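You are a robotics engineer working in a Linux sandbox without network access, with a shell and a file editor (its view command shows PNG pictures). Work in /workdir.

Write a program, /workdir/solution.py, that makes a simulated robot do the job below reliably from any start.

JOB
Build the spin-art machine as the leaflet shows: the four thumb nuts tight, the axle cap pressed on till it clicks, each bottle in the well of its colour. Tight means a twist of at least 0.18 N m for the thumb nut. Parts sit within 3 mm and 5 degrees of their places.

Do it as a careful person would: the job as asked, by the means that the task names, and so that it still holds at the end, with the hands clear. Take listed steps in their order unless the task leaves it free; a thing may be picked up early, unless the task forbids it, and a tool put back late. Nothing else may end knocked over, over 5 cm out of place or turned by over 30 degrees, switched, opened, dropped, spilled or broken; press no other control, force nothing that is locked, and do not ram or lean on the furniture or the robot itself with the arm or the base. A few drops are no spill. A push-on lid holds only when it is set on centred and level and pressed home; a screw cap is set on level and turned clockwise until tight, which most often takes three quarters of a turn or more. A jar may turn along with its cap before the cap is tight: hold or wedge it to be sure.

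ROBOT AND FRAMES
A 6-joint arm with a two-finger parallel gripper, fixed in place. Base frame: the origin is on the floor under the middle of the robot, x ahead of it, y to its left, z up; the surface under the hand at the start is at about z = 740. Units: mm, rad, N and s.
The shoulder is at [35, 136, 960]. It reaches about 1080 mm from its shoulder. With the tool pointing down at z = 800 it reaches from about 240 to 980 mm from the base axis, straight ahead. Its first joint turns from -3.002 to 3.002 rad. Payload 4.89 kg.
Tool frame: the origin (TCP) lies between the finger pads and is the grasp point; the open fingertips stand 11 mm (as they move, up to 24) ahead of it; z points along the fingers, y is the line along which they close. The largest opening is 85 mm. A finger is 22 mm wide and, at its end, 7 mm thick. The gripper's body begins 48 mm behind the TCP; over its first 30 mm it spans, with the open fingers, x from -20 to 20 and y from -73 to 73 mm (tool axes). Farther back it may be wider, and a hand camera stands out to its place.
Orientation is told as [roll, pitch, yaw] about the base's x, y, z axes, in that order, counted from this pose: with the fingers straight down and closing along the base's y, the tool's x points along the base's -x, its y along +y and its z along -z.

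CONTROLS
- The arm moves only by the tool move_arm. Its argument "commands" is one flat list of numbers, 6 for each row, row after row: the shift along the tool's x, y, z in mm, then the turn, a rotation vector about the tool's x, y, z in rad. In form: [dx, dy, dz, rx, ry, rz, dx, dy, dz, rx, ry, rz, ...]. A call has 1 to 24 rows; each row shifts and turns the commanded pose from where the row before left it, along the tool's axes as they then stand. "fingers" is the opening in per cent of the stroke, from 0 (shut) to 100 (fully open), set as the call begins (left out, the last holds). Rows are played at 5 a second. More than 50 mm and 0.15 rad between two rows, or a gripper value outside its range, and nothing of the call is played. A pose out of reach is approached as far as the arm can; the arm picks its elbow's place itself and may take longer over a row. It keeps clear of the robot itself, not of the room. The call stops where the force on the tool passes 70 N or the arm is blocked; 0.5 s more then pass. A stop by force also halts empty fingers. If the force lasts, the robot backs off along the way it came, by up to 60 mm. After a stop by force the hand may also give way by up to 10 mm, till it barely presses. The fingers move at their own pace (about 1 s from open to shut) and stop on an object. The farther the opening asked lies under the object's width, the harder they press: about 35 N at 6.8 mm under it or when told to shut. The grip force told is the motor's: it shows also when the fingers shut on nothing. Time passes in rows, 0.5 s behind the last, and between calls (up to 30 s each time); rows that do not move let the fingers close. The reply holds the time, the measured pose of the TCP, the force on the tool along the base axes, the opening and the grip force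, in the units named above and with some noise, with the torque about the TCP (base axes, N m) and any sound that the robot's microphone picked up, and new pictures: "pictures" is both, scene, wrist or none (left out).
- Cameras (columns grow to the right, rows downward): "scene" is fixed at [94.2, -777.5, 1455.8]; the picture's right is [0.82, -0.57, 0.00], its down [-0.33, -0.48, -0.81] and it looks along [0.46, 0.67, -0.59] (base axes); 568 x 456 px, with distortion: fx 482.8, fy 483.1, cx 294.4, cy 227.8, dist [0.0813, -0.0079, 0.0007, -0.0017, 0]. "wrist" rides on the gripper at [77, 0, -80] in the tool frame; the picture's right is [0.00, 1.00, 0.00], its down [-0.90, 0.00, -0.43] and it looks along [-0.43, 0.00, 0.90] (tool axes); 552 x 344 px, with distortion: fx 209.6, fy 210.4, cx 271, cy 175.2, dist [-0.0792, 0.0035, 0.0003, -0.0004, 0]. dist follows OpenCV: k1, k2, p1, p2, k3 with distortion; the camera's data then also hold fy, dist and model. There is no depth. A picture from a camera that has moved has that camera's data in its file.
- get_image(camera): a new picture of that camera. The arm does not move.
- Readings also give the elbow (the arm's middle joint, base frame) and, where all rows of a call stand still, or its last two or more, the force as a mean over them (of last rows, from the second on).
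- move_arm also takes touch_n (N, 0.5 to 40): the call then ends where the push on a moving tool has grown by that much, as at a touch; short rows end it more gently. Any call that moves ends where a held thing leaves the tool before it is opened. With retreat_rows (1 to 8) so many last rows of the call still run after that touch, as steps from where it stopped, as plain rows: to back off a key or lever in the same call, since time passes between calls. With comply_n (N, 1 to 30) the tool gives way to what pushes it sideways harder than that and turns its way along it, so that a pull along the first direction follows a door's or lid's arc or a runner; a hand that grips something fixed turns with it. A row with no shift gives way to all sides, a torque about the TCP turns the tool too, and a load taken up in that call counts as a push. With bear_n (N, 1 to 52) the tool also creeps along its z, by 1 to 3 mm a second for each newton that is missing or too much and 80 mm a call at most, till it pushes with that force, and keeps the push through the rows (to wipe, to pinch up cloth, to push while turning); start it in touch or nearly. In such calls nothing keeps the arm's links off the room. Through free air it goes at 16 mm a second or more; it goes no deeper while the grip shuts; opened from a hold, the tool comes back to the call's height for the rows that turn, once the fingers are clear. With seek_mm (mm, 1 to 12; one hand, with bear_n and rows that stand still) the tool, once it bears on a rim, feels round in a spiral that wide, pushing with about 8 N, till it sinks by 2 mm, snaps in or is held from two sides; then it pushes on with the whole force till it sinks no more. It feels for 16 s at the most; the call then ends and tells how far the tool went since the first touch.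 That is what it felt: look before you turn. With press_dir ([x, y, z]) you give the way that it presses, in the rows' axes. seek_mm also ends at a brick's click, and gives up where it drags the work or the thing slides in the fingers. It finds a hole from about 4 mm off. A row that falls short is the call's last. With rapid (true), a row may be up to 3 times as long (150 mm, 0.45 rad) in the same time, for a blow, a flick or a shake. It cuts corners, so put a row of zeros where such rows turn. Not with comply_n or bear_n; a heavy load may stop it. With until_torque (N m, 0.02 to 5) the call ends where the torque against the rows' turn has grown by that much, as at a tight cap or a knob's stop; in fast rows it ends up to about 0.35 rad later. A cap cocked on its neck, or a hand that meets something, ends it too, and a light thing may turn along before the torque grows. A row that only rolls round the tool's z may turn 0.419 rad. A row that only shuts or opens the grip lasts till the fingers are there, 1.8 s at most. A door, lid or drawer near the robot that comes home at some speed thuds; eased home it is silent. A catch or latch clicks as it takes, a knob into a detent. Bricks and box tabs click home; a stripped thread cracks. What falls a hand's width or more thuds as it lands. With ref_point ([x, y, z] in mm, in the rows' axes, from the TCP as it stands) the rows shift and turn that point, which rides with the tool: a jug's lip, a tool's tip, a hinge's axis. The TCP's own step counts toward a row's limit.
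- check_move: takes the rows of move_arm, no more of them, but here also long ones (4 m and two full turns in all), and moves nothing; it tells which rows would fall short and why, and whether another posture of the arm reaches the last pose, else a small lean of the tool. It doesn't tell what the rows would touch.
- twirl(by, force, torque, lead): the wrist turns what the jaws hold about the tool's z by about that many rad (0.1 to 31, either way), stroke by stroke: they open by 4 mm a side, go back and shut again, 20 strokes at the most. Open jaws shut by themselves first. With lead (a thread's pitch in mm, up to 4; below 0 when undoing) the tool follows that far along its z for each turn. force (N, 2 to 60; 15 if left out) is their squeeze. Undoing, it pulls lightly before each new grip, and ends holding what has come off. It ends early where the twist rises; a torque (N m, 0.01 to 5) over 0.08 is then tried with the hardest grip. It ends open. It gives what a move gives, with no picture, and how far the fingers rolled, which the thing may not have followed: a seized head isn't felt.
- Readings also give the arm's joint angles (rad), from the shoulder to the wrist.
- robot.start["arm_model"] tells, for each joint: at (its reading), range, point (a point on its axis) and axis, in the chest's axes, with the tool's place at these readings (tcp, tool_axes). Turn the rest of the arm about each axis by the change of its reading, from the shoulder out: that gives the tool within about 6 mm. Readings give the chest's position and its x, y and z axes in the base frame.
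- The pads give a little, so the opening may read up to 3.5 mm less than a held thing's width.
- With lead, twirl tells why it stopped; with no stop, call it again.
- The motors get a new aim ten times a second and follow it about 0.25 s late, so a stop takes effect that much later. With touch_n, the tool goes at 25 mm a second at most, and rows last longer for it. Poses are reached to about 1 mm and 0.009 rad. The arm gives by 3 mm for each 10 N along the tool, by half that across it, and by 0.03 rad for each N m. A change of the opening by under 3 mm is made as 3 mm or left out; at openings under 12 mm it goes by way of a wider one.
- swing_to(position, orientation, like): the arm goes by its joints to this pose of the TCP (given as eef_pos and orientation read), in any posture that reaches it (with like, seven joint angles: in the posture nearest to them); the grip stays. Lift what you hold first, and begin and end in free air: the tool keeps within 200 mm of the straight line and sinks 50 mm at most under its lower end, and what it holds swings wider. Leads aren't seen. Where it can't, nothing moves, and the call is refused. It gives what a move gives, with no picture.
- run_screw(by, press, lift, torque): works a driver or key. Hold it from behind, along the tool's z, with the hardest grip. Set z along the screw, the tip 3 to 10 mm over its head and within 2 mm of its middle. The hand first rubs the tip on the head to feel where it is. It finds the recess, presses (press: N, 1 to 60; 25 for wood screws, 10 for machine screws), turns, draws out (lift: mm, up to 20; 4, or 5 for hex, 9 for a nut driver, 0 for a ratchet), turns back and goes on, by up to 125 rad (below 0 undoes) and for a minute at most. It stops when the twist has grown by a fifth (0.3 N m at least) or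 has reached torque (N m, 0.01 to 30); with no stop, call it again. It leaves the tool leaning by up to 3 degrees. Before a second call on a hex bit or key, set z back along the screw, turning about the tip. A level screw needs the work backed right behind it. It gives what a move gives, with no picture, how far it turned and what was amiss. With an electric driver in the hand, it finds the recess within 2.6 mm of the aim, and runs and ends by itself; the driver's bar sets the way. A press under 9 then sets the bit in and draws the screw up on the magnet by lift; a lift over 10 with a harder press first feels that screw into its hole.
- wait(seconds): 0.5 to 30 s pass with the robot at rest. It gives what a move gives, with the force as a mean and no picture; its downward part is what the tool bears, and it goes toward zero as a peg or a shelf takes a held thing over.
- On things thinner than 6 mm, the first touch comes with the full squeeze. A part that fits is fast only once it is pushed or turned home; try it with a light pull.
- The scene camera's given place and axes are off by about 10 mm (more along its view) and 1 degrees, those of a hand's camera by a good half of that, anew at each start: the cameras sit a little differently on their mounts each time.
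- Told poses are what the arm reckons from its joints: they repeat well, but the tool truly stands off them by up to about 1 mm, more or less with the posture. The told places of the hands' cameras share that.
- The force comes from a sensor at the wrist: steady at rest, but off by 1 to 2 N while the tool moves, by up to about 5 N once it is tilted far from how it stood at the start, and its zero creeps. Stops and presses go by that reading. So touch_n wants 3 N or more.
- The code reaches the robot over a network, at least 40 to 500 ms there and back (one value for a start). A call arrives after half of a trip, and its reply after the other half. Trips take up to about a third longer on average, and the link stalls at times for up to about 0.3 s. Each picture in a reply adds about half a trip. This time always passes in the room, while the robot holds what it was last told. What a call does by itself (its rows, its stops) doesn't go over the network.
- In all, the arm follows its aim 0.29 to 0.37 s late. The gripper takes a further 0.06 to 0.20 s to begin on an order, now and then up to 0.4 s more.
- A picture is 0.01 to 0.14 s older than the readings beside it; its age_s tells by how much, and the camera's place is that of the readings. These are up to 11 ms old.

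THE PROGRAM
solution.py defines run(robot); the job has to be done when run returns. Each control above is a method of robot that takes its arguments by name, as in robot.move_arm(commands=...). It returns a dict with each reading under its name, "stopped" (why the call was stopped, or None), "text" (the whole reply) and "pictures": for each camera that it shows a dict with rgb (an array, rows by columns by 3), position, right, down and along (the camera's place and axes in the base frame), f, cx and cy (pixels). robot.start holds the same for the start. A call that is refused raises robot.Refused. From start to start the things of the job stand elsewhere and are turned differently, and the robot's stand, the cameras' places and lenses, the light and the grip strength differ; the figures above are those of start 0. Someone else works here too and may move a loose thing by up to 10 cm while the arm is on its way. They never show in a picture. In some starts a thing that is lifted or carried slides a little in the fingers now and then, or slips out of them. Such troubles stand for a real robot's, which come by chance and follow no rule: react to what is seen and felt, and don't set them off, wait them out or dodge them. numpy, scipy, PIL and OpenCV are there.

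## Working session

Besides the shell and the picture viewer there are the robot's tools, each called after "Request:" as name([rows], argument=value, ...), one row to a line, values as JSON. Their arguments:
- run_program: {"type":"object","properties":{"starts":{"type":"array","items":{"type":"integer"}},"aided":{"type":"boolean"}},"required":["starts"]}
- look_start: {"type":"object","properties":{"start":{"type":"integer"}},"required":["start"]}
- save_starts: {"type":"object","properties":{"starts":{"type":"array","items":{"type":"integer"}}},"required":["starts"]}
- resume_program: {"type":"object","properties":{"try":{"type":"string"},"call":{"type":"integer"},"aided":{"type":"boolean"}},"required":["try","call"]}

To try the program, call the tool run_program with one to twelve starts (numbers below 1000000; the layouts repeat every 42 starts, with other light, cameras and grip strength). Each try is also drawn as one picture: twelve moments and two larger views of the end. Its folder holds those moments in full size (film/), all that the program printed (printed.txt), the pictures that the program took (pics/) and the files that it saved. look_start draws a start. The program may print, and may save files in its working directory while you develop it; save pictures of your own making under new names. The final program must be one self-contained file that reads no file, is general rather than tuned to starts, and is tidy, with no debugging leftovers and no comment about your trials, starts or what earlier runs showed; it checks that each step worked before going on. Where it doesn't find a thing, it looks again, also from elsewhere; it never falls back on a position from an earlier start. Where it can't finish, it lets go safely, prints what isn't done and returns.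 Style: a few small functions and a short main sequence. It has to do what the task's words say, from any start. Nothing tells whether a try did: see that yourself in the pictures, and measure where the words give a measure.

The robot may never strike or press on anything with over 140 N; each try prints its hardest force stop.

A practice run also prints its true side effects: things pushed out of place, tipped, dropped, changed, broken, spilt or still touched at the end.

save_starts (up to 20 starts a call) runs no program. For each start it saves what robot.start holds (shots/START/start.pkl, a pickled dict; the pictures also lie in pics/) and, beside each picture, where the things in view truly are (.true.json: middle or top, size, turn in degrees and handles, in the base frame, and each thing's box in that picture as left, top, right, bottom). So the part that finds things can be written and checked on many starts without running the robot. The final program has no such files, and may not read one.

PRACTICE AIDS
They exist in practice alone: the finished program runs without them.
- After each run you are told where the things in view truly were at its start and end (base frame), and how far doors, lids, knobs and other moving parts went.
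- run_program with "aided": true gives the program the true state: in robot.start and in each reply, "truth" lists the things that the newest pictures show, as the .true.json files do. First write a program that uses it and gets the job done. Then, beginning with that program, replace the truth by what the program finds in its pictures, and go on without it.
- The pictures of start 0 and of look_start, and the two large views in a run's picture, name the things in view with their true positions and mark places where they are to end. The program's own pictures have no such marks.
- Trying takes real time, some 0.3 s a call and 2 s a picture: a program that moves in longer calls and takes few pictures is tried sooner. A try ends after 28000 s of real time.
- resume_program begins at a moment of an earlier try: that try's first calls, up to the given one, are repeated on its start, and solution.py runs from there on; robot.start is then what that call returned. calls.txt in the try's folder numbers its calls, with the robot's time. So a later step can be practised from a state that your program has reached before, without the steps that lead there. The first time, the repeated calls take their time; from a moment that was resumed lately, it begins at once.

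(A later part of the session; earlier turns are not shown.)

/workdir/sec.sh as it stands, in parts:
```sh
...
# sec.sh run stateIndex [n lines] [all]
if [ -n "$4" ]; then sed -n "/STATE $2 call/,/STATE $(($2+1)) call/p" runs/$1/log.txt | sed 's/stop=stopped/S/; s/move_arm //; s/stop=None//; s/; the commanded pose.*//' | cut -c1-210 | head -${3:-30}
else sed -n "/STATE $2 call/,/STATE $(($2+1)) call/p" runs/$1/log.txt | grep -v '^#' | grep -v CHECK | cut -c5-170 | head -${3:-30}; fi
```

Request:
run_program(starts=[30,31,32,33,34,35,36,37,38,39,40,41])

```text
start 30: the program ran to its end; ended at 1136 s after 515 calls; force stops 0; side effects: none; picture: runs/028_start30/film.png
truly, at the start (base frame, mm): spindle gear middle [455.0, -286.0, 769.0], turned -149.0 degrees; double gear middle [578.0, -300.0, 755.0], turned 172.0 degrees; crank gear middle [573.0, -149.0, 765.0], turned -76.0 degrees; spacer middle [785.0, 142.0, 756.0], turned 143.0 degrees; spacer middle [473.0, 137.0, 756.0], turned -65.0 degrees; spacer middle [528.0, 109.0, 756.0], turned 0.0 degrees; spacer middle [807.0, 205.0, 756.0], turned -154.0 degrees; gear cover middle [678.0, 370.0, 750.0], turned 0.0 degrees; splash guard middle [773.0, -145.0, 760.0], turned -90.0 degrees; turntable middle [789.0, -311.0, 750.0], turned 121.0 degrees; round canvas middle [814.0, 556.0, 748.0], turned -10.0 degrees; crank middle [802.0, 34.0, 760.0], turned 102.0 degrees; dropper bottle middle [621.0, 636.0, 780.0], turned -33.0 degrees; dropper bottle middle [465.0, 570.0, 780.0], turned 84.0 degrees; thumb nut middle [480.0, 520.0, 746.0], turned -27.0 degrees; thumb nut middle [406.0, 262.0, 746.0], turned -65.0 degrees
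truly, at the end (base frame, mm): double gear middle [651.0, 93.0, 783.0], turned -88.0 degrees; crank gear middle [654.0, 30.0, 803.0], turned -148.0 degrees; spacer middle [719.0, -30.0, 784.0], turned 103.0 degrees; spacer middle [592.0, -34.0, 784.0], turned -96.0 degrees; spacer middle [584.0, 212.0, 784.0], turned 167.0 degrees; gear cover middle [651.0, 91.0, 810.0], turned -88.0 degrees; splash guard middle [650.0, 152.0, 824.0], turned -2.0 degrees; turntable middle [650.0, 151.0, 828.0], turned 91.0 degrees; round canvas middle [650.0, 152.0, 834.0], turned -36.0 degrees; crank middle [654.0, 15.0, 835.0], turned -88.0 degrees; dropper bottle middle [593.0, 69.0, 844.0], turned 2.0 degrees; dropper bottle middle [712.0, 73.0, 844.0], turned -9.0 degrees; thumb nut middle [710.0, 216.0, 810.0], turned -82.0 degrees; thumb nut middle [593.0, -34.0, 810.0], turned -101.0 degrees; thumb nut middle [584.0, 212.0, 810.0], turned 134.0 degrees; thumb nut middle [719.0, -29.0, 810.0], turned 5.0 degrees
spacer: the spacer is not between the fingers

start 31: the program ran to its end; ended at 1107 s after 504 calls; force stops 0; side effects: none; picture: runs/028_start31/film.png
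truly, at the start (base frame, mm): spindle gear middle [591.0, 15.0, 769.0], turned 56.0 degrees; double gear middle [637.0, -72.0, 755.0], turned -90.0 degrees; crank gear middle [495.0, 9.0, 765.0], turned -175.0 degrees; spacer middle [542.0, 193.0, 756.0], turned -112.0 degrees; spacer middle [972.0, 526.0, 756.0], turned -175.0 degrees; spacer middle [854.0, 459.0, 756.0], turned 90.0 degrees; spacer middle [792.0, 303.0, 756.0], turned 124.0 degrees; gear cover middle [687.0, 502.0, 750.0], turned -2.0 degrees; splash guard middle [765.0, -20.0, 760.0], turned -88.0 degrees; turntable middle [826.0, -201.0, 750.0], turned -122.0 degrees; round canvas middle [731.0, 689.0, 748.0], turned -79.0 degrees; crank middle [797.0, 219.0, 760.0], turned -100.0 degrees; dropper bottle middle [459.0, 735.0, 780.0], turned 177.0 degrees; dropper bottle middle [520.0, 668.0, 780.0], turned 59.0 degrees; thumb nut middle [415.0, 509.0, 746.0], turned -23.0 degrees; thumb nut middle [527.0, 125.0, 746.0], turned 15.0 degrees
truly, at the end (base frame, mm): double gear middle [656.0, 246.0, 783.0], turned 91.0 degrees; crank gear middle [657.0, 183.0, 803.0], turned -150.0 degrees; spacer middle [720.0, 121.0, 784.0], turned -47.0 degrees; spacer middle [594.0, 121.0, 784.0], turned -53.0 degrees; gear cover middle [657.0, 243.0, 810.0], turned -90.0 degrees; splash guard middle [656.0, 304.0, 824.0], turned -143.0 degrees; turntable middle [657.0, 303.0, 828.0], turned -33.0 degrees; round canvas middle [657.0, 303.0, 834.0], turned -13.0 degrees; crank middle [657.0, 167.0, 835.0], turned -90.0 degrees; dropper bottle middle [597.0, 223.0, 844.0], turned 177.0 degrees; dropper bottle middle [716.0, 224.0, 844.0], turned -68.0 degrees; thumb nut middle [719.0, 367.0, 810.0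], turned -32.0 degrees; thumb nut middle [720.0, 121.0, 810.0], turned 15.0 degrees; thumb nut middle [593.0, 367.0, 810.0], turned 143.0 degrees; thumb nut middle [594.0, 121.0, 810.0], turned -112.0 degrees; axle cap middle [657.0, 183.0, 838.0], turned 88.0 degrees

start 32: the program ran to its end; ended at 1625 s after 652 calls; force stops 0; side effects: none; picture: runs/028_start32/film.png
truly, at the start (base frame, mm): spindle gear middle [813.0, -231.0, 769.0], turned 132.0 degrees; double gear middle [489.0, -197.0, 755.0], turned 61.0 degrees; crank gear middle [453.0, -10.0, 765.0], turned 6.0 degrees; spacer middle [935.0, 447.0, 756.0], turned 126.0 degrees; spacer middle [524.0, 154.0, 756.0], turned -35.0 degrees; spacer middle [855.0, 222.0, 756.0], turned 118.0 degrees; spacer middle [548.0, 305.0, 756.0], turned -2.0 degrees; gear cover middle [721.0, 415.0, 750.0], turned 1.0 degrees; splash guard middle [793.0, -94.0, 760.0], turned -96.0 degrees; turntable middle [977.0, -310.0, 750.0], turned -167.0 degrees; round canvas middle [491.0, 518.0, 748.0], turned -152.0 degrees; crank middle [843.0, 33.0, 760.0], turned 10.0 degrees; dropper bottle middle [729.0, 609.0, 780.0], turned 4.0 degrees; dropper bottle middle [823.0, 571.0, 780.0], turned -154.0 degrees; thumb nut middle [564.0, 89.0, 746.0], turned 112.0 degrees; thumb nut middle [599.0, -110.0, 746.0], turned 88.0 degrees
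truly, at the end (base frame, mm): double gear middle [703.0, 144.0, 783.0], turned 87.0 degrees; crank gear middle [704.0, 81.0, 803.0], turned 92.0 degrees; spacer middle [642.0, 18.0, 784.0], turned -101.0 degrees; spacer middle [768.0, 20.0, 784.0], turned -164.0 degrees; spacer middle [637.0, 264.0, 784.0], turned 79.0 degrees; gear cover middle [703.0, 142.0, 810.0], turned -89.0 degrees; splash guard middle [702.0, 201.0, 824.0], turned 130.0 degrees; turntable middle [701.0, 202.0, 828.0], turned -78.0 degrees; round canvas middle [701.0, 202.0, 834.0], turned -63.0 degrees; crank middle [704.0, 66.0, 835.0], turned -88.0 degrees; dropper bottle middle [644.0, 120.0, 844.0], turned 38.0 degrees; dropper bottle middle [763.0, 122.0, 844.0], turned 85.0 degrees; thumb nut middle [642.0, 18.0, 810.0], turned 53.0 degrees; thumb nut middle [768.0, 20.0, 810.0], turned 62.0 degrees; thumb nut middle [637.0, 264.0, 810.0], turned -35.0 degrees; thumb nut middle [763.0, 266.0, 810.0], turned -139.0 degrees
splash guard: stopped in row 5: the held thing left the tool; the commanded pose is now the measured one
splash guard: stopped in row 9: the held thing left the tool; the commanded pose is now the measured one
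splash guard: the splash guard does not go on
axle cap: the axle cap is not between the fingers
axle cap: the axle cap is not in the fingers

start 33: the program ran to its end; ended at 1283 s after 544 calls; force stops 0; side effects: none; picture: runs/028_start33/film.png
truly, at the start (base frame, mm): spindle gear middle [746.0, -440.0, 769.0], turned -98.0 degrees; double gear middle [733.0, -300.0, 755.0], turned -90.0 degrees; crank gear middle [613.0, -284.0, 765.0], turned 76.0 degrees; spacer middle [906.0, 225.0, 756.0], turned 130.0 degrees; spacer middle [877.0, 327.0, 756.0], turned 29.0 degrees; spacer middle [578.0, 76.0, 756.0], turned -104.0 degrees; spacer middle [782.0, 356.0, 756.0], turned 106.0 degrees; gear cover middle [603.0, 321.0, 750.0], turned 180.0 degrees; splash guard middle [873.0, -195.0, 760.0], turned -90.0 degrees; turntable middle [848.0, -353.0, 750.0], turned -173.0 degrees; round canvas middle [885.0, 517.0, 748.0], turned 180.0 degrees; crank middle [903.0, -75.0, 760.0], turned -63.0 degrees; dropper bottle middle [529.0, 463.0, 780.0], turned 98.0 degrees; dropper bottle middle [630.0, 471.0, 780.0], turned -13.0 degrees; thumb nut middle [643.0, -146.0, 746.0], turned -52.0 degrees; thumb nut middle [463.0, 28.0, 746.0], turned 123.0 degrees
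truly, at the end (base frame, mm): double gear middle [756.0, 42.0, 783.0], turned -90.0 degrees; crank gear middle [756.0, -21.0, 803.0], turned -90.0 degrees; spacer middle [693.0, -83.0, 784.0], turned 13.0 degrees; spacer middle [819.0, -84.0, 784.0], turned 2.0 degrees; spacer middle [694.0, 163.0, 784.0], turned 173.0 degrees; gear cover middle [756.0, 40.0, 810.0], turned -90.0 degrees; splash guard middle [755.0, 101.0, 824.0], turned -117.0 degrees; turntable middle [757.0, 100.0, 828.0], turned 147.0 degrees; round canvas middle [757.0, 101.0, 834.0], turned -95.0 degrees; crank middle [756.0, -37.0, 835.0], turned -90.0 degrees; dropper bottle middle [696.0, 20.0, 844.0], turned 128.0 degrees; dropper bottle middle [815.0, 20.0, 844.0], turned -75.0 degrees; thumb nut middle [819.0, -84.0, 810.0], turned -148.0 degrees; thumb nut middle [820.0, 162.0, 810.0], turned 58.0 degrees; thumb nut middle [693.0, -83.0, 810.0], turned 108.0 degrees; thumb nut middle [694.0, 163.0, 810.0], turned -106.0 degrees
crank gear: the crank gear has shifted in the fingers
cover: stopped in row 5: the held thing left the tool; the commanded pose is now the measured one
turntable: stopped in row 6: the held thing left the tool; the commanded pose is now the measured one

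start 34: the program ran to its end; ended at 1198 s after 508 calls; force stops 0; side effects: none; picture: runs/028_start34/film.png
truly, at the start (base frame, mm): spindle gear middle [762.0, -230.0, 769.0], turned 153.0 degrees; double gear middle [559.0, -25.0, 755.0], turned 110.0 degrees; crank gear middle [689.0, -18.0, 765.0], turned -2.0 degrees; spacer middle [561.0, 335.0, 756.0], turned 136.0 degrees; spacer middle [982.0, 449.0, 756.0], turned -53.0 degrees; spacer middle [874.0, 302.0, 756.0], turned -78.0 degrees; spacer middle [634.0, 311.0, 756.0], turned -160.0 degrees; gear cover middle [781.0, 485.0, 750.0], turned 2.0 degrees; splash guard middle [873.0, -45.0, 760.0], turned -90.0 degrees; turntable middle [928.0, -307.0, 750.0], turned 11.0 degrees; round canvas middle [845.0, 696.0, 748.0], turned 44.0 degrees; crank middle [895.0, 149.0, 760.0], turned -130.0 degrees; dropper bottle middle [505.0, 385.0, 780.0], turned 149.0 degrees; dropper bottle middle [532.0, 540.0, 780.0], turned -179.0 degrees; thumb nut middle [637.0, 135.0, 746.0], turned -106.0 degrees; thumb nut middle [542.0, 263.0, 746.0], turned -11.0 degrees
truly, at the end (base frame, mm): double gear middle [754.0, 191.0, 783.0], turned -91.0 degrees; crank gear middle [753.0, 127.0, 803.0], turned -90.0 degrees; spacer middle [690.0, 66.0, 784.0], turned -133.0 degrees; spacer middle [816.0, 65.0, 784.0], turned 178.0 degrees; spacer middle [692.0, 312.0, 784.0], turned 179.0 degrees; gear cover middle [754.0, 188.0, 810.0], turned -91.0 degrees; splash guard middle [754.0, 249.0, 824.0], turned -116.0 degrees; turntable middle [754.0, 248.0, 828.0], turned 30.0 degrees; round canvas middle [754.0, 249.0, 834.0], turned 42.0 degrees; crank middle [753.0, 112.0, 835.0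], turned -90.0 degrees; dropper bottle middle [694.0, 169.0, 844.0], turned 148.0 degrees; dropper bottle middle [813.0, 167.0, 844.0], turned 113.0 degrees; thumb nut middle [690.0, 66.0, 810.0], turned -59.0 degrees; thumb nut middle [818.0, 311.0, 810.0], turned 22.0 degrees; thumb nut middle [692.0, 312.0, 810.0], turned 105.0 degrees; thumb nut middle [815.0, 65.0, 810.0], turned -154.0 degrees
crank gear: stopped in row 5: the held thing left the tool; the commanded pose is now the measured one

start 35: the program ran to its end; ended at 1081 s after 494 calls; force stops 0; side effects: none; picture: runs/028_start35/film.png
truly, at the start (base frame, mm): spindle gear middle [760.0, -227.0, 769.0], turned 89.0 degrees; double gear middle [605.0, -304.0, 755.0], turned 51.0 degrees; crank gear middle [643.0, -79.0, 765.0], turned -66.0 degrees; spacer middle [622.0, 158.0, 756.0], turned -13.0 degrees; spacer middle [797.0, 346.0, 756.0], turned 64.0 degrees; spacer middle [841.0, 314.0, 756.0], turned 158.0 degrees; spacer middle [546.0, 108.0, 756.0], turned 22.0 degrees; gear cover middle [941.0, 471.0, 750.0], turned 177.0 degrees; splash guard middle [868.0, -102.0, 760.0], turned -89.0 degrees; turntable middle [963.0, -258.0, 750.0], turned 103.0 degrees; round canvas middle [637.0, 599.0, 748.0], turned 12.0 degrees; crank middle [895.0, 133.0, 760.0], turned 12.0 degrees; dropper bottle middle [750.0, 564.0, 780.0], turned -150.0 degrees; dropper bottle middle [714.0, 428.0, 780.0], turned -99.0 degrees; thumb nut middle [885.0, 312.0, 746.0], turned -70.0 degrees; thumb nut middle [683.0, 321.0, 746.0], turned 46.0 degrees
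truly, at the end (base frame, mm): double gear middle [757.0, 141.0, 783.0], turned 90.0 degrees; crank gear middle [758.0, 77.0, 803.0], turned 31.0 degrees; spacer middle [821.0, 16.0, 784.0], turned -92.0 degrees; spacer middle [693.0, 260.0, 784.0], turned 159.0 degrees; spacer middle [695.0, 14.0, 784.0], turned 102.0 degrees; gear cover middle [757.0, 138.0, 810.0], turned -89.0 degrees; splash guard middle [757.0, 197.0, 824.0], turned 4.0 degrees; turntable middle [756.0, 198.0, 828.0], turned -147.0 degrees; round canvas middle [756.0, 199.0, 834.0], turned -167.0 degrees; crank middle [758.0, 62.0, 835.0], turned -89.0 degrees; dropper bottle middle [698.0, 118.0, 844.0], turned -146.0 degrees; dropper bottle middle [818.0, 119.0, 844.0], turned 169.0 degrees; thumb nut middle [818.0, 262.0, 810.0], turned -106.0 degrees; thumb nut middle [692.0, 260.0, 810.0], turned 12.0 degrees; thumb nut middle [821.0, 16.0, 810.0], turned 67.0 degrees; thumb nut middle [695.0, 15.0, 810.0], turned -174.0 degrees
spacer: the spacer is not between the fingers

start 36: the program ran to its end; ended at 1096 s after 481 calls; force stops 0; side effects: none; picture: runs/028_start36/film.png
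truly, at the start (base frame, mm): spindle gear middle [521.0, -341.0, 769.0], turned 63.0 degrees; double gear middle [397.0, 17.0, 755.0], turned -113.0 degrees; crank gear middle [469.0, -225.0, 765.0], turned -137.0 degrees; spacer middle [590.0, 215.0, 756.0], turned -2.0 degrees; spacer middle [827.0, 296.0, 756.0], turned 20.0 degrees; spacer middle [862.0, 236.0, 756.0], turned 121.0 degrees; spacer middle [839.0, 192.0, 756.0], turned -87.0 degrees; gear cover middle [720.0, 431.0, 750.0], turned 1.0 degrees; splash guard middle [960.0, -182.0, 760.0], turned 159.0 degrees; turntable middle [688.0, -295.0, 750.0], turned -81.0 degrees; round canvas middle [476.0, 455.0, 748.0], turned 172.0 degrees; crank middle [741.0, -101.0, 760.0], turned -16.0 degrees; dropper bottle middle [964.0, 501.0, 780.0], turned 158.0 degrees; dropper bottle middle [768.0, 564.0, 780.0], turned -100.0 degrees; thumb nut middle [573.0, 159.0, 746.0], turned 55.0 degrees; thumb nut middle [726.0, -44.0, 746.0], turned 15.0 degrees
truly, at the end (base frame, mm): double gear middle [706.0, 142.0, 783.0], turned -90.0 degrees; crank gear middle [706.0, 79.0, 803.0], turned -30.0 degrees; spacer middle [643.0, 262.0, 784.0], turned 70.0 degrees; spacer middle [643.0, 16.0, 784.0], turned -170.0 degrees; spacer middle [769.0, 16.0, 784.0], turned -170.0 degrees; gear cover middle [706.0, 140.0, 810.0], turned -90.0 degrees; splash guard middle [707.0, 200.0, 824.0], turned -65.0 degrees; turntable middle [706.0, 199.0, 828.0], turned -95.0 degrees; round canvas middle [706.0, 199.0, 834.0], turned -7.0 degrees; crank middle [706.0, 63.0, 835.0], turned -90.0 degrees; dropper bottle middle [646.0, 120.0, 844.0], turned -139.0 degrees; dropper bottle middle [765.0, 120.0, 844.0], turned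 166.0 degrees; thumb nut middle [643.0, 263.0, 810.0], turned 77.0 degrees; thumb nut middle [769.0, 17.0, 810.0], turned -21.0 degrees; thumb nut middle [769.0, 263.0, 810.0], turned 144.0 degrees; thumb nut middle [643.0, 17.0, 810.0], turned -42.0 degrees
splash guard: something is in the way of the fingers

start 37: the program ran to its end; ended at 1163 s after 484 calls; force stops 0; side effects: none; picture: runs/028_start37/film.png
truly, at the start (base frame, mm): spindle gear middle [763.0, -216.0, 769.0], turned -112.0 degrees; double gear middle [626.0, -213.0, 755.0], turned -155.0 degrees; crank gear middle [453.0, -82.0, 765.0], turned -50.0 degrees; spacer middle [841.0, 345.0, 756.0], turned -21.0 degrees; spacer middle [825.0, 240.0, 756.0], turned -26.0 degrees; spacer middle [861.0, 165.0, 756.0], turned 96.0 degrees; spacer middle [514.0, 146.0, 756.0], turned 149.0 degrees; gear cover middle [781.0, 483.0, 750.0], turned -3.0 degrees; splash guard middle [823.0, -45.0, 760.0], turned -90.0 degrees; turntable middle [893.0, -192.0, 750.0], turned -9.0 degrees; round canvas middle [543.0, 567.0, 748.0], turned 7.0 degrees; crank middle [565.0, 223.0, 760.0], turned 88.0 degrees; dropper bottle middle [812.0, 698.0, 780.0], turned 11.0 degrees; dropper bottle middle [708.0, 632.0, 780.0], turned 39.0 degrees; thumb nut middle [474.0, 225.0, 746.0], turned -57.0 degrees; thumb nut middle [487.0, 362.0, 746.0], turned -85.0 degrees
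truly, at the end (base frame, mm): double gear middle [708.0, 193.0, 783.0], turned 90.0 degrees; crank gear middle [708.0, 129.0, 803.0], turned 90.0 degrees; spacer middle [645.0, 313.0, 784.0], turned -42.0 degrees; spacer middle [771.0, 67.0, 784.0], turned 170.0 degrees; spacer middle [644.0, 67.0, 784.0], turned 159.0 degrees; gear cover middle [708.0, 190.0, 810.0], turned -90.0 degrees; splash guard middle [709.0, 250.0, 824.0], turned 2.0 degrees; turntable middle [709.0, 250.0, 828.0], turned -91.0 degrees; round canvas middle [709.0, 250.0, 834.0], turned 67.0 degrees; crank middle [707.0, 113.0, 835.0], turned -90.0 degrees; dropper bottle middle [648.0, 169.0, 844.0], turned 41.0 degrees; dropper bottle middle [768.0, 169.0, 844.0], turned -55.0 degrees; thumb nut middle [771.0, 313.0, 810.0], turned -6.0 degrees; thumb nut middle [645.0, 313.0, 810.0], turned -64.0 degrees; thumb nut middle [645.0, 67.0, 810.0], turned 72.0 degrees; thumb nut middle [771.0, 67.0, 810.0], turned 53.0 degrees

start 38: the program ran to its end; ended at 1141 s after 488 calls; force stops 0; side effects: none; picture: runs/028_start38/film.png
truly, at the start (base frame, mm): spindle gear middle [492.0, -363.0, 769.0], turned 28.0 degrees; double gear middle [622.0, -360.0, 755.0], turned -100.0 degrees; crank gear middle [583.0, -213.0, 765.0], turned 75.0 degrees; spacer middle [719.0, 301.0, 756.0], turned -160.0 degrees; spacer middle [536.0, -50.0, 756.0], turned 12.0 degrees; spacer middle [655.0, 361.0, 756.0], turned 174.0 degrees; spacer middle [788.0, 362.0, 756.0], turned -116.0 degrees; gear cover middle [461.0, 391.0, 750.0], turned 177.0 degrees; splash guard middle [773.0, -145.0, 760.0], turned -90.0 degrees; turntable middle [852.0, -301.0, 750.0],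 turned 60.0 degrees; round canvas middle [574.0, 610.0, 748.0], turned -28.0 degrees; crank middle [803.0, 95.0, 760.0], turned 110.0 degrees; dropper bottle middle [738.0, 582.0, 780.0], turned 7.0 degrees; dropper bottle middle [603.0, 533.0, 780.0], turned -2.0 degrees; thumb nut middle [408.0, 204.0, 746.0], turned -176.0 degrees; thumb nut middle [640.0, 279.0, 746.0], turned 24.0 degrees
truly, at the end (base frame, mm): double gear middle [648.0, 93.0, 783.0], turned -94.0 degrees; crank gear middle [644.0, 30.0, 803.0], turned 26.0 degrees; spacer middle [594.0, 218.0, 784.0], turned 93.0 degrees; spacer middle [703.0, -37.0, 784.0], turned -79.0 degrees; spacer middle [576.0, -28.0, 784.0], turned 136.0 degrees; gear cover middle [649.0, 90.0, 810.0], turned -94.0 degrees; splash guard middle [653.0, 151.0, 824.0], turned 179.0 degrees; turntable middle [652.0, 151.0, 828.0], turned 145.0 degrees; round canvas middle [652.0, 151.0, 834.0], turned -115.0 degrees; crank middle [643.0, 14.0, 835.0], turned -94.0 degrees; dropper bottle middle [588.0, 74.0, 844.0], turned 38.0 degrees; dropper bottle middle [707.0, 65.0, 844.0], turned -64.0 degrees; thumb nut middle [577.0, -28.0, 810.0], turned 109.0 degrees; thumb nut middle [594.0, 218.0, 810.0], turned -79.0 degrees; thumb nut middle [720.0, 209.0, 810.0], turned -91.0 degrees; thumb nut middle [702.0, -37.0, 810.0], turned -21.0 degrees
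spacer: the spacer is not between the fingers

start 39: the program ran to its end; ended at 1043 s after 478 calls; force stops 0; side effects: none; picture: runs/028_start39/film.png
truly, at the start (base frame, mm): spindle gear middle [517.0, -322.0, 769.0], turned -141.0 degrees; double gear middle [414.0, -403.0, 755.0], turned 38.0 degrees; crank gear middle [549.0, -167.0, 765.0], turned -94.0 degrees; spacer middle [747.0, 287.0, 756.0], turned 28.0 degrees; spacer middle [520.0, 233.0, 756.0], turned 29.0 degrees; spacer middle [611.0, 243.0, 756.0], turned 129.0 degrees; spacer middle [720.0, 205.0, 756.0], turned -39.0 degrees; gear cover middle [406.0, 355.0, 750.0], turned 3.0 degrees; splash guard middle [804.0, -307.0, 760.0], turned -81.0 degrees; turntable middle [606.0, -425.0, 750.0], turned -87.0 degrees; round canvas middle [696.0, 537.0, 748.0], turned 63.0 degrees; crank middle [739.0, 67.0, 760.0], turned -99.0 degrees; dropper bottle middle [543.0, 484.0, 780.0], turned -143.0 degrees; dropper bottle middle [554.0, 579.0, 780.0], turned 99.0 degrees; thumb nut middle [454.0, 41.0, 746.0], turned -61.0 degrees; thumb nut middle [488.0, 174.0, 746.0], turned 138.0 degrees
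truly, at the end (base frame, mm): double gear middle [607.0, 42.0, 783.0], turned 89.0 degrees; crank gear middle [608.0, -21.0, 803.0], turned -150.0 degrees; spacer middle [545.0, 164.0, 784.0], turned -58.0 degrees; spacer middle [544.0, -82.0, 784.0], turned 42.0 degrees; spacer middle [670.0, -84.0, 784.0], turned 27.0 degrees; gear cover middle [608.0, 39.0, 810.0], turned -90.0 degrees; splash guard middle [608.0, 99.0, 824.0], turned -107.0 degrees; turntable middle [608.0, 100.0, 828.0], turned -90.0 degrees; round canvas middle [609.0, 100.0, 834.0], turned -175.0 degrees; crank middle [608.0, -37.0, 835.0], turned -90.0 degrees; dropper bottle middle [549.0, 19.0, 844.0], turned -140.0 degrees; dropper bottle middle [668.0, 19.0, 844.0], turned 5.0 degrees; thumb nut middle [670.0, -83.0, 810.0], turned -98.0 degrees; thumb nut middle [545.0, 163.0, 810.0], turned 96.0 degrees; thumb nut middle [671.0, 163.0, 810.0], turned -136.0 degrees; thumb nut middle [544.0, -83.0, 810.0], turned -69.0 degrees

start 40: the program ran to its end; ended at 1231 s after 502 calls; force stops 0; side effects: none; picture: runs/028_start40/film.png
truly, at the start (base frame, mm): spindle gear middle [706.0, -280.0, 769.0], turned 44.0 degrees; double gear middle [477.0, -113.0, 755.0], turned 113.0 degrees; crank gear middle [732.0, -99.0, 765.0], turned 2.0 degrees; spacer middle [551.0, 328.0, 756.0], turned -53.0 degrees; spacer middle [893.0, 96.0, 756.0], turned -48.0 degrees; spacer middle [907.0, 167.0, 756.0], turned 3.0 degrees; spacer middle [992.0, 416.0, 756.0], turned -83.0 degrees; gear cover middle [781.0, 446.0, 750.0], turned 83.0 degrees; splash guard middle [873.0, -95.0, 760.0], turned -90.0 degrees; turntable middle [823.0, -311.0, 750.0], turned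 7.0 degrees; round canvas middle [461.0, 605.0, 748.0], turned 25.0 degrees; crank middle [805.0, -205.0, 760.0], turned 169.0 degrees; dropper bottle middle [600.0, 271.0, 780.0], turned 54.0 degrees; dropper bottle middle [483.0, 269.0, 780.0], turned -140.0 degrees; thumb nut middle [637.0, 24.0, 746.0], turned 32.0 degrees; thumb nut middle [589.0, 106.0, 746.0], turned -147.0 degrees
truly, at the end (base frame, mm): double gear middle [752.0, 143.0, 783.0], turned -92.0 degrees; crank gear middle [750.0, 80.0, 803.0], turned -31.0 degrees; spacer middle [692.0, 265.0, 784.0], turned -53.0 degrees; spacer middle [812.0, 16.0, 784.0], turned -41.0 degrees; spacer middle [686.0, 19.0, 784.0], turned -80.0 degrees; gear cover middle [751.0, 140.0, 810.0], turned -91.0 degrees; splash guard middle [754.0, 201.0, 824.0], turned -26.0 degrees; turntable middle [754.0, 200.0, 828.0], turned -89.0 degrees; round canvas middle [754.0, 201.0, 834.0], turned 52.0 degrees; crank middle [750.0, 64.0, 835.0], turned -91.0 degrees; dropper bottle middle [692.0, 122.0, 844.0], turned 82.0 degrees; dropper bottle middle [810.0, 119.0, 844.0], turned 156.0 degrees; thumb nut middle [812.0, 16.0, 810.0], turned -36.0 degrees; thumb nut middle [692.0, 265.0, 810.0], turned -125.0 degrees; thumb nut middle [818.0, 262.0, 810.0], turned -176.0 degrees; thumb nut middle [686.0, 19.0, 810.0], turned -136.0 degrees
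double gear: the double gear has shifted in the fingers
double gear: stopped in row 5: the held thing left the tool; the commanded pose is now the measured one

start 41: the program ran to its end; ended at 1187 s after 483 calls; force stops 0; side effects: none; picture: runs/028_start41/film.png
truly, at the start (base frame, mm): spindle gear middle [626.0, -387.0, 769.0], turned -64.0 degrees; double gear middle [521.0, -153.0, 755.0], turned 64.0 degrees; crank gear middle [646.0, -198.0, 765.0], turned -95.0 degrees; spacer middle [828.0, 113.0, 756.0], turned 38.0 degrees; spacer middle [834.0, -52.0, 756.0], turned -133.0 degrees; spacer middle [535.0, 168.0, 756.0], turned 97.0 degrees; spacer middle [491.0, -29.0, 756.0], turned 58.0 degrees; gear cover middle [728.0, 320.0, 750.0], turned 0.0 degrees; splash guard middle [789.0, -221.0, 760.0], turned 1.0 degrees; turntable middle [837.0, -381.0, 750.0], turned 116.0 degrees; round canvas middle [736.0, 479.0, 748.0], turned -79.0 degrees; crank middle [836.0, 35.0, 760.0], turned 97.0 degrees; dropper bottle middle [484.0, 124.0, 780.0], turned 116.0 degrees; dropper bottle middle [650.0, 499.0, 780.0], turned 81.0 degrees; thumb nut middle [551.0, 419.0, 746.0], turned 138.0 degrees; thumb nut middle [548.0, -29.0, 746.0], turned 112.0 degrees
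truly, at the end (base frame, mm): double gear middle [705.0, 40.0, 783.0], turned 89.0 degrees; crank gear middle [705.0, -23.0, 803.0], turned -151.0 degrees; spacer middle [767.0, -85.0, 784.0], turned -123.0 degrees; spacer middle [644.0, 161.0, 784.0], turned 96.0 degrees; spacer middle [641.0, -85.0, 784.0], turned -19.0 degrees; gear cover middle [705.0, 38.0, 810.0], turned -91.0 degrees; splash guard middle [706.0, 99.0, 824.0], turned 155.0 degrees; turntable middle [706.0, 98.0, 828.0], turned 91.0 degrees; round canvas middle [706.0, 98.0, 834.0], turned -52.0 degrees; crank middle [704.0, -38.0, 835.0], turned -91.0 degrees; dropper bottle middle [645.0, 19.0, 844.0], turned 25.0 degrees; dropper bottle middle [765.0, 18.0, 844.0], turned -42.0 degrees; thumb nut middle [769.0, 160.0, 810.0], turned 103.0 degrees; thumb nut middle [767.0, -86.0, 810.0], turned 51.0 degrees; thumb nut middle [643.0, 162.0, 810.0], turned -76.0 degrees; thumb nut middle [641.0, -84.0, 810.0], turned -15.0 degrees
spindle gear: the spindle gear is not between the fingers
```

```bash
cd /workdir; for s in 30 31 32 33 34 35 36 37 38 39 40 41; do echo "== $s $(grep -cE 'DONE' runs/028_start$s/log.txt) $(grep TIGHT runs/028_start$s/log.txt | awk '{printf "%s(%s) ",$2,substr($6,1,1)}') $(grep PRESS runs/028_start$s/log.txt | cut -c10-60)"; grep -E "TROUBLE|GIVE UP|REFRESH|MOVED|EXAMINE|TWIST" runs/028_start$s/log.txt | cut -c1-150 | head -30; grep -E "plan" runs/028_start$s/log.txt | awk '{for(i=1;i<=NF;i++) if($i=="cost" && $(i+1)>100) print}' | cut -c1-150; done
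```

```text
== 30 1 0.27(T) 0.27(T) 0.27(T) 0.27(T)   10.0 [-5.1, 0.6, 20.9]  snap
    TROUBLE the spacer is not between the fingers [527.8 109.6 776. ] 
    EXAMINE [528.09 109.19 779.22] 120 [509.43  14.25 771.99] tilt 180.0 foot 740.0 0.87
    EXAMINE [509.43  14.25 761.32] 75 [509.64  14.42 740.44] tilt 0.0 foot 740.4 0.85
== 31 1 0.27(T) 0.27(T) 0.27(T) 0.27(T)   12.5 [-4.3, 0.5, 24.3]  snap
== 32 1 0.27(T) 0.27(T) 0.27(T) 0.27(T)   0 [1.5, 0.3, 1.4]  snap
    TROUBLE stopped in row 5: the held thing left the tool; the commanded pose is  [772.9 -54.1 851.2] 
    EXAMINE [772.52 -54.07 779.82] 120 [792.05 -81.28 740.07] tilt 0.0 foot 740.1 0.85
    EXAMINE [792.05 -81.28 758.65] 75 [791.93 -80.97 740.91] tilt 0.0 foot 740.9 0.86
    TROUBLE stopped in row 9: the held thing left the tool; the commanded pose is  [749.3  50.9 878.1] 
    EXAMINE [749.85  50.79 779.82] 120 [760.75  15.76 815.06] tilt 10.0 foot 809.2 0.85
    EXAMINE [757.95  14.16 833.35] 75 [760.86  15.52 814.99] tilt 10.0 foot 809.1 0.86
    TROUBLE the splash guard does not go on [698.4 201.8 842.7] 
    TROUBLE the axle cap is not between the fingers [629.5 -30.  768. ] 
    EXAMINE [629.71 -29.73 779.82] 120 [629.45 -29.54 753.62] tilt 180.0 foot 737.3 0.48
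    EXAMINE [629.45 -29.54 745.16] 75 [629.48 -29.59 754.33] tilt 180.0 foot 738.0 0.53
    EXAMINE [ 582.   -112.    779.82] 120 [ 573.8  -114.42  750.28] tilt 90.0 foot 741.5 0.62
    EXAMINE [ 581.99 -112.31  750.28] 75 [ 583.44 -119.55  749.93] tilt 90.0 foot 741.1 0.7
    TROUBLE the axle cap is not in the fingers [575.6 -90.7 768.1] 
    EXAMINE [ 581.33 -111.36  779.82] 120 [ 597.6  -122.12  751.63] tilt 105.0 foot 739.8 0.59
    EXAMINE [ 590.81 -126.67  749.44] 75 [ 594.85 -132.34  749.98] tilt 90.0 foot 741.2 0.72
    plan lean axle cap [629.48 -29.59] cost 421.0 [17.6   4.    1.57  0.    0.    2.09  0.  ] [-83.08 -60.    -0.  ]
== 33 1 0.27(T) 0.27(T) 0.27(T) 0.27(T)   10.0 [-3.2, 0.6, 18.8]  snap
    TROUBLE the crank gear has shifted in the fingers [757.9 -21.4 896.1] 
    TROUBLE stopped in row 5: the held thing left the tool; the commanded pose is  [686.8 264.6 859.4] 
    EXAMINE [628.84 240.45 780.12] 120 [614.56 289.46 740.23] tilt 0.0 foot 740.2 0.86
    EXAMINE [611.71 289.02 743.05] 75 [614.66 289.24 740.49] tilt 0.0 foot 740.5 0.85
    TROUBLE stopped in row 6: the held thing left the tool; the commanded pose is  [ 841.8 -220.4  790.1] 
    EXAMINE [ 802.94 -241.37  780.12] 120 [ 842.96 -337.78  740.25] tilt 0.0 foot 740.2 0.71
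    EXAMINE [ 842.96 -337.78  748.93] 75 [ 842.72 -337.75  740.61] tilt 0.0 foot 740.6 0.78
== 34 1 0.27(T) 0.27(T) 0.27(T) 0.27(T)   7.5 [-3.5, -1.1, 12.5]  snap
    TROUBLE stopped in row 5: the held thing left the tool; the commanded pose is  [708.9   8.1 869.6] 
    EXAMINE [709.72   8.06 780.12] 120 [683.65 -25.37 741.77] tilt 0.0 foot 741.8 0.49
    EXAMINE [683.65 -25.37 761.34] 75 [683.45 -25.43 741.13] tilt 0.0 foot 741.1 0.59
== 35 1 0.27(T) 0.27(T) 0.27(T) 0.27(T)   12.5 [-5.5, 1.6, 22.3]  snap
    TROUBLE the spacer is not between the fingers [842.1 315.3 776.5] 
    EXAMINE [842.05 315.48 780.32] 120 [868.42 251.81 741.21] tilt 10.0 foot 739.7 0.64
    EXAMINE [870.06 250.95 751.72] 75 [873.41 249.34 772.91] tilt 180.0 foot 740.9 0.84
    plan crank [880.87 130.22] cost 267.8
== 36 1 0.27(T) 0.27(T) 0.27(T) 0.27(T)   10.0 [-3.0, -0.2, 18.0]  snap
    TROUBLE something is in the way of the fingers [ 959.4 -181.5  800.9] 
    EXAMINE [ 960.27 -182.13  779.92] 120 [ 914.13 -155.96  740.01] tilt 0.0 foot 740.0 0.89
    EXAMINE [ 914.13 -155.96  758.59] 75 [ 914.03 -155.8   740.42] tilt 0.0 foot 740.4 0.87
    sight crank [709.18 -92.24] 17.3 1.51 0.57 MOVED 18
    REFRESH crank [726.26 -96.99] [709.18 -92.24]
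== 37 1 0.27(T) 0.27(T) 0.27(T) 0.27(T)   12.5 [-6.0, -0.4, 24.3]  snap
== 38 1 0.27(T) 0.27(T) 0.27(T) 0.27(T)   10.0 [-1.5, 1.0, 20.4]  snap
    TROUBLE the spacer is not between the fingers [719.8 301.  776.3] 
    EXAMINE [719.91 301.18 779.92] 120 [711.27 373.52 740.23] tilt 0.0 foot 740.2 0.8
    EXAMINE [711.27 373.52 750.9 ] 75 [711.23 373.01 740.61] tilt 0.0 foot 740.6 0.89
== 39 1 0.27(T) 0.27(T) 0.27(T) 0.27(T)   10.0 [-5.6, 1.2, 21.0]  snap
    plan orange bottle [554.15 579.31] cost 289.7
== 40 1 0.27(T) 0.27(T) 0.27(T) 0.27(T)   10.0 [-4.8, -0.2, 19.0]  snap
    TROUBLE the double gear has shifted in the fingers [757.2 144.3 857.6] 
    TROUBLE stopped in row 5: the held thing left the tool; the commanded pose is  [594.2  55.9 811.9] 
    EXAMINE [593.41  55.83 779.82] 120 [548.94  14.97 740.51] tilt 0.0 foot 740.5 0.35
    EXAMINE [548.94  14.97 752.22] 75 [549.19  14.99 740.48] tilt 0.0 foot 740.5 0.44
== 41 1 0.27(T) 0.27(T) 0.27(T) 0.27(T)   10.0 [-3.6, 1.7, 19.4]  snap
    TROUBLE the spindle gear is not between the fingers [ 626.4 -386.8  790.7] 
    EXAMINE [ 625.57 -386.6   779.62] 120 [ 688.66 -434.06  740.44] tilt 0.0 foot 740.4 0.41
    EXAMINE [ 688.66 -434.06  771.38] 75 [ 689.01 -434.18  740.78] tilt 0.0 foot 740.8 0.47
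```

```bash
cd /workdir && cat sec.sh; awk '/STATE 16/,/STATE 17/' runs/028_start32/log.txt | grep -vE "^#.*(pictures)" | sed -E 's/ T=\[[^]]*\]//; s/move_arm //; s/ stop=None//' | cut -c1-170 | grep -vE "^#[0-9]+ n=[0-9]+ \{'fingers': 100.0\}"
```

```text
#!/bin/bash
# sec.sh run stateIndex [n lines] [all]
if [ -n "$4" ]; then sed -n "/STATE $2 call/,/STATE $(($2+1)) call/p" runs/$1/log.txt | sed 's/stop=stopped/S/; s/move_arm //; s/stop=None//; s/; the commanded pose.*//' | cut -c1-210 | head -${3:-30}
else sed -n "/STATE $2 call/,/STATE $(($2+1)) call/p" runs/$1/log.txt | grep -v '^#' | grep -v CHECK | cut -c5-170 | head -${3:-30}; fi
    STATE 16 call 495
    ===== axle cap
    plan axle cap [629.31 -29.6 ] cost 0.1
#496 n=14 {'fingers': 34.24} -> t=1249.7 p=[630.0, -30.3, 857.4] o=[-0.005, 0.0, -1.745] F=[1.4, 0.4, 0.8] w=28.8 g=0.2 
    sight axle cap [629.68 -29.94] 0.1 1.91 0.82  1
#498 n=3 {} -> t=1252.3 p=[629.4, -29.9, 788.0] o=[0.002, 0.005, -1.742] F=[1.0, 0.9, 1.0] w=28.8 g=0.1 
#499 n=5 {'touch_n': 5} -> t=1254.0 p=[629.5, -30.0, 767.9] o=[0.0, -0.004, -1.742] F=[1.4, 0.5, 0.8] w=28.8 g=0.2 
    close [0.03 0.21 0.52] tool [ 0.41  0.16 27.66] turn 0.0 0.03
    TROUBLE the axle cap is not between the fingers [629.5 -30.  768. ] 
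#501 n=2 {'fingers': 43.88} -> t=1256.4 p=[629.5, -30.0, 768.0] o=[0.0, -0.004, -1.742] F=[1.56, 0.41, 0.73] w=37.1 g=0.0 
#502 n=4 {} -> t=1257.9 p=[629.6, -29.9, 797.9] o=[0.0, -0.004, -1.742] F=[0.7, 0.2, 0.2] w=36.8 g=0.1 
    track [ 0.23 -0.4 ] 0.02 0.46 [703.54 141.86]
    ranked [(180, 616), (0, 603), (25, 358)]
    EXAMINE [629.71 -29.73 779.82] 120 [629.45 -29.54 753.62] tilt 180.0 foot 737.3 0.48
    ranked [(180, 340), (0, 327), (90, 251)]
    EXAMINE [629.45 -29.54 745.16] 75 [629.48 -29.59 754.33] tilt 180.0 foot 738.0 0.53
    plan lean axle cap [629.48 -29.59] cost 421.0 [17.6   4.    1.57  0.    0.    2.09  0.  ] [-83.08 -60.    -0.  ]
#519 n=17 {'fingers': 34.24} -> t=1317.0 p=[631.1, -43.2, 858.1] o=[0.007, 1.049, -1.449] F=[2.0, -0.3, -0.2] w=29.1 g=0.1 
#520 n=4 {} -> t=1318.5 p=[631.3, -44.1, 783.1] o=[0.007, 1.049, -1.438] F=[2.1, -0.6, -0.6] w=29.1 g=0.0 
#521 n=6 {'touch_n': 5} -> t=1320.5 p=[630.6, -43.7, 762.0] o=[-0.004, 1.04, -1.456] F=[2.5, 0.1, -0.2] w=29.1 g=0.0 
    close [0. 0. 0.] tool [ 0.52  0.48 16.23] turn 0.0 0.42
#523 n=2 {'fingers': 8.94} -> t=1323.0 p=[630.8, -43.8, 762.1] o=[-0.017, 1.045, -1.468] F=[2.12, 0.24, -0.32] w=17.9 g=20.3 
    aside [ 579.93 -103.8   752.02] pitch 120 [-75.94  30.41   0.  ] tilt 90
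#525 n=15 {} -> t=1327.1 p=[578.0, -96.1, 781.1] o=[0.003, -0.532, -1.328] F=[0.4, 0.4, 0.4] w=17.9 g=20.1 
#526 n=24 {'touch_n': 3} -> t=1330.2 p=[578.3, -96.0, 766.4] o=[0.003, -0.532, -1.328] F=[0.9, 0.8, 1.8] w=17.9 g=20.2 stop=stopped in row 12: the force on the tool chang
    down at 0.1
#527 n=2 {'fingers': 34.59} -> t=1331.5 p=[578.3, -96.0, 766.4] o=[0.003, -0.53, -1.328] F=[0.7, 0.47, 1.47] w=29.1 g=0.1 
#528 n=4 {} -> t=1333.1 p=[578.1, -96.0, 796.0] o=[0.003, -0.53, -1.328] F=[0.6, 1.1, 0.9] w=29.1 g=0.0 
    ranked [(90, 537), (101, 527), (90, 513)]
    EXAMINE [ 582.   -112.    779.82] 120 [ 573.8  -114.42  750.28] tilt 90.0 foot 741.5 0.62
    ranked [(90, 429), (90, 421), (90, 412)]
    EXAMINE [ 581.99 -112.31  750.28] 75 [ 583.44 -119.55  749.93] tilt 90.0 foot 741.1 0.7
    plan lean axle cap [ 583.44 -119.55] cost 10.6 [17.6  4.   0.   0.   0.   0.7  0. ] [ 99.77 -49.84  -6.08]
#544 n=24 {'fingers': 34.24} -> t=1391.3 p=[587.6, -94.4, 858.3] o=[-0.059, 0.497, -0.131] F=[1.8, -0.1, 0.3] w=29.1 g=0.1 
#545 n=18 {'fingers': 34.24} -> t=1395.6 p=[575.3, -91.9, 858.2] o=[-0.103, 0.867, 1.745] F=[-0.4, 0.2, 1.0] w=29.1 g=0.1 
#546 n=3 {} -> t=1397.0 p=[575.4, -90.7, 791.7] o=[-0.103, 0.869, 1.743] F=[0.4, -0.1, 1.9] w=29.1 g=0.1 
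#547 n=6 {'touch_n': 5} -> t=1398.9 p=[575.7, -90.8, 768.2] o=[-0.114, 0.874, 1.737] F=[0.4, 0.8, 1.7] w=29.1 g=0.0 
    close [0. 0. 0.] tool [ 5.16  0.91 34.59] turn 0.0 0.6
#549 n=2 {'fingers': 8.94} -> t=1401.5 p=[575.6, -90.7, 768.1] o=[-0.112, 0.874, 1.737] F=[0.25, 0.41, 1.56] w=6.7 g=0.1 
    TROUBLE the axle cap is not in the fingers [575.6 -90.7 768.1] 
#550 n=2 {'fingers': 17.88} -> t=1402.8 p=[575.6, -90.7, 768.1] o=[-0.112, 0.874, 1.737] F=[0.21, 0.27, 1.41] w=14.7 g=0.1 
#551 n=4 {} -> t=1404.4 p=[575.1, -91.4, 797.7] o=[-0.112, 0.874, 1.737] F=[0.9, 0.3, 0.8] w=14.7 g=0.0 
    track [-0.29  0.07] -0.06 0.48 [703.26 141.94]
    ranked [(105, 618), (81, 605), (90, 505)]
    EXAMINE [ 581.33 -111.36  779.82] 120 [ 597.6  -122.12  751.63] tilt 105.0 foot 739.8 0.59
    ranked [(90, 526), (90, 396), (135, 317)]
    EXAMINE [ 590.81 -126.67  749.44] 75 [ 594.85 -132.34  749.98] tilt 90.0 foot 741.2 0.72
    plan lean axle cap [ 594.85 -132.34] cost 9.7 [17.6   4.    3.84  0.    0.    0.61  0.  ] [129.69 -54.83   6.37]
#568 n=24 {'fingers': 34.24} -> t=1465.6 p=[595.8, -110.7, 854.2] o=[0.056, 0.48, -0.14] F=[2.3, 1.1, -0.5] w=29.4 g=0.0 
#569 n=23 {'fingers': 34.24} -> t=1470.9 p=[578.5, -107.1, 857.5] o=[0.108, 0.955, 2.257] F=[1.1, 0.4, 1.5] w=29.4 g=0.0 
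#570 n=3 {} -> t=1472.2 p=[578.1, -107.9, 790.9] o=[0.12, 0.959, 2.274] F=[0.1, 0.5, 2.0] w=29.4 g=0.1 
#571 n=7 {'touch_n': 5} -> t=1474.4 p=[578.7, -107.1, 766.1] o=[0.106, 0.955, 2.253] F=[0.6, 0.0, 2.4] w=29.4 g=0.0 
    close [0. 0. 0.] tool [ 4.15 -0.28 33.77] turn 0.0 0.53
#573 n=2 {'fingers': 8.94} -> t=1477.1 p=[578.6, -107.1, 766.0] o=[0.108, 0.955, 2.255] F=[0.79, -0.03, 2.35] w=17.3 g=20.5 
    aside [ 598.05 -128.    739.87] pitch 35 [111.99  35.    -0.  ] tilt 0
#575 n=17 {} -> t=1481.7 p=[604.3, -142.7, 785.6] o=[-0.003, -0.609, 1.956] F=[1.7, -0.6, 0.0] w=17.3 g=20.3 
#576 n=24 {'touch_n': 3} -> t=1484.9 p=[604.2, -142.9, 769.8] o=[-0.004, -0.608, 1.957] F=[1.7, 0.2, 1.2] w=17.3 g=20.0 stop=stopped in row 13: the force on the tool chan
    down at -0.1
#577 n=2 {'fingers': 33.88} -> t=1486.2 p=[604.2, -142.9, 769.7] o=[-0.004, -0.608, 1.957] F=[1.6, 0.14, 0.58] w=28.8 g=0.0 
#578 n=4 {} -> t=1487.7 p=[604.3, -142.8, 800.2] o=[-0.002, -0.608, 1.957] F=[2.2, 0.5, -0.3] w=28.8 g=0.0 
    plan axle cap [ 598.05 -128.  ] cost 0.0
#579 n=24 {'fingers': 34.24} -> t=1493.7 p=[598.3, -128.8, 860.5] o=[-0.002, -0.023, -0.389] F=[1.7, 0.2, 0.4] w=28.8 g=0.1 
#580 n=1 {'fingers': 34.24} -> t=1494.6 p=[597.9, -127.6, 857.6] o=[0.002, -0.004, -0.485] F=[1.3, 0.8, 1.1] w=28.8 g=0.1 
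    sight axle cap [ 597.99 -126.98] -0.2 1.93 0.85  1
#582 n=4 {} -> t=1497.3 p=[597.3, -127.4, 788.0] o=[-0.002, 0.005, -0.525] F=[1.0, 0.7, 1.3] w=28.8 g=0.1 
#583 n=5 {'touch_n': 5} -> t=1499.1 p=[598.2, -127.7, 768.2] o=[-0.002, 0.004, -0.525] F=[1.6, 0.6, 1.1] w=28.8 g=0.0 
    close [0.17 0.42 0.89] tool [ 0.49  1.02 27.4 ] turn 0.01 0.72
#585 n=2 {'fingers': 8.94} -> t=1501.7 p=[598.1, -127.7, 768.4] o=[0.0, -0.005, -0.525] F=[1.75, 0.53, 1.86] w=17.9 g=20.7 
#586 n=13 {} -> t=1505.2 p=[704.7, 80.6, 883.0] o=[-0.005, 0.005, -1.558] F=[1.0, -0.5, 0.7] w=17.9 g=21.0 
    in hand [ 0.39  0.1  28.48] change [-0.1  -0.93  1.09] [0.03 0.13 0.03] 0.57
#588 n=1 {} -> t=1507.2 p=[704.4, 79.9, 879.2] o=[0.002, 0.0, -1.558] F=[0.8, 0.8, 0.8] w=17.9 g=20.6 
#589 n=1 {} -> t=1508.2 p=[703.4, 80.9, 874.7] o=[0.003, 0.0, -1.558] F=[0.9, -0.3, -0.4] w=17.9 g=21.1 
#590 n=1 {} -> t=1509.1 p=[704.5, 80.3, 870.3] o=[-0.009, -0.003, -1.548] F=[0.8, 0.3, 1.7] w=17.9 g=20.3 
    seat cost 9.7 err [ 0.48 -0.25 -0.    0.01  0.   -0.01]
#591 n=5 {'touch_n': 8} -> t=1510.7 p=[704.4, 80.3, 866.0] o=[-0.009, -0.002, -1.55] F=[2.0, 0.7, 0.7] w=17.9 g=20.3 stop=stopped in row 5: the force on the tool changed 
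    RESULT axle cap gap 5.2 [ 0.12 -0.31]
    in hand [ 0.19  0.31 28.44] change [-0.2   0.21 -0.04] [-0.01 -0.17  0.  ] 0.48
#593 n=2 {'bear_n': 10.0, 'seek_mm': 3} -> t=1514.3 p=[703.6, 80.2, 858.4] o=[-0.007, -0.003, -1.548] F=[-0.16, 0.19, 7.07] w=17.9 g=21.2 stop=stopped in row 2: it sank a
    SEEK gap -2.4 [-0.41 -0.63] it sank and bears agai
#594 n=2 {'fingers': 31.06} -> t=1515.6 p=[703.6, 80.2, 858.4] o=[-0.007, -0.003, -1.548] F=[1.04, 0.67, 0.73] w=27.2 g=0.0 
#595 n=4 {} -> t=1517.2 p=[703.3, 80.2, 888.2] o=[-0.007, -0.003, -1.548] F=[1.2, 0.2, 0.9] w=27.2 g=0.0 
#596 n=1 {'fingers': 0.0} -> t=1518.7 p=[703.2, 80.1, 888.1] o=[0.005, 0.0, -1.548] F=[1.1, 0.4, 0.9] w=0.0 g=18.2 
#597 n=1 {} -> t=1519.7 p=[704.0, 80.8, 877.3] o=[-0.003, 0.005, -1.548] F=[1.7, 0.1, 0.8] w=0.0 g=17.2 
#598 n=6 {'touch_n': 4} -> t=1521.6 p=[705.0, 80.1, 870.0] o=[-0.007, -0.003, -1.548] F=[1.5, 0.3, 1.4] w=0.0 g=17.6 stop=stopped in row 6: the force on the tool changed 
    PRESS 0 [1.5, 0.3, 1.4]  snap
#599 n=3 {} -> t=1522.9 p=[704.6, 80.2, 893.8] o=[-0.007, -0.003, -1.548] F=[1.5, 0.4, 0.2] w=0.0 g=17.8 
#600 n=2 {'fingers': 35.29} -> t=1524.7 p=[704.7, 80.2, 893.9] o=[-0.007, -0.003, -1.548] F=[1.57, 0.38, 0.21] w=30.1 g=0.0 
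    track [-0.03  0.03] 0.06 0.48 [703.23 141.96]
    after [0.  1.2] 0.77
    STATE 17 call 603
```

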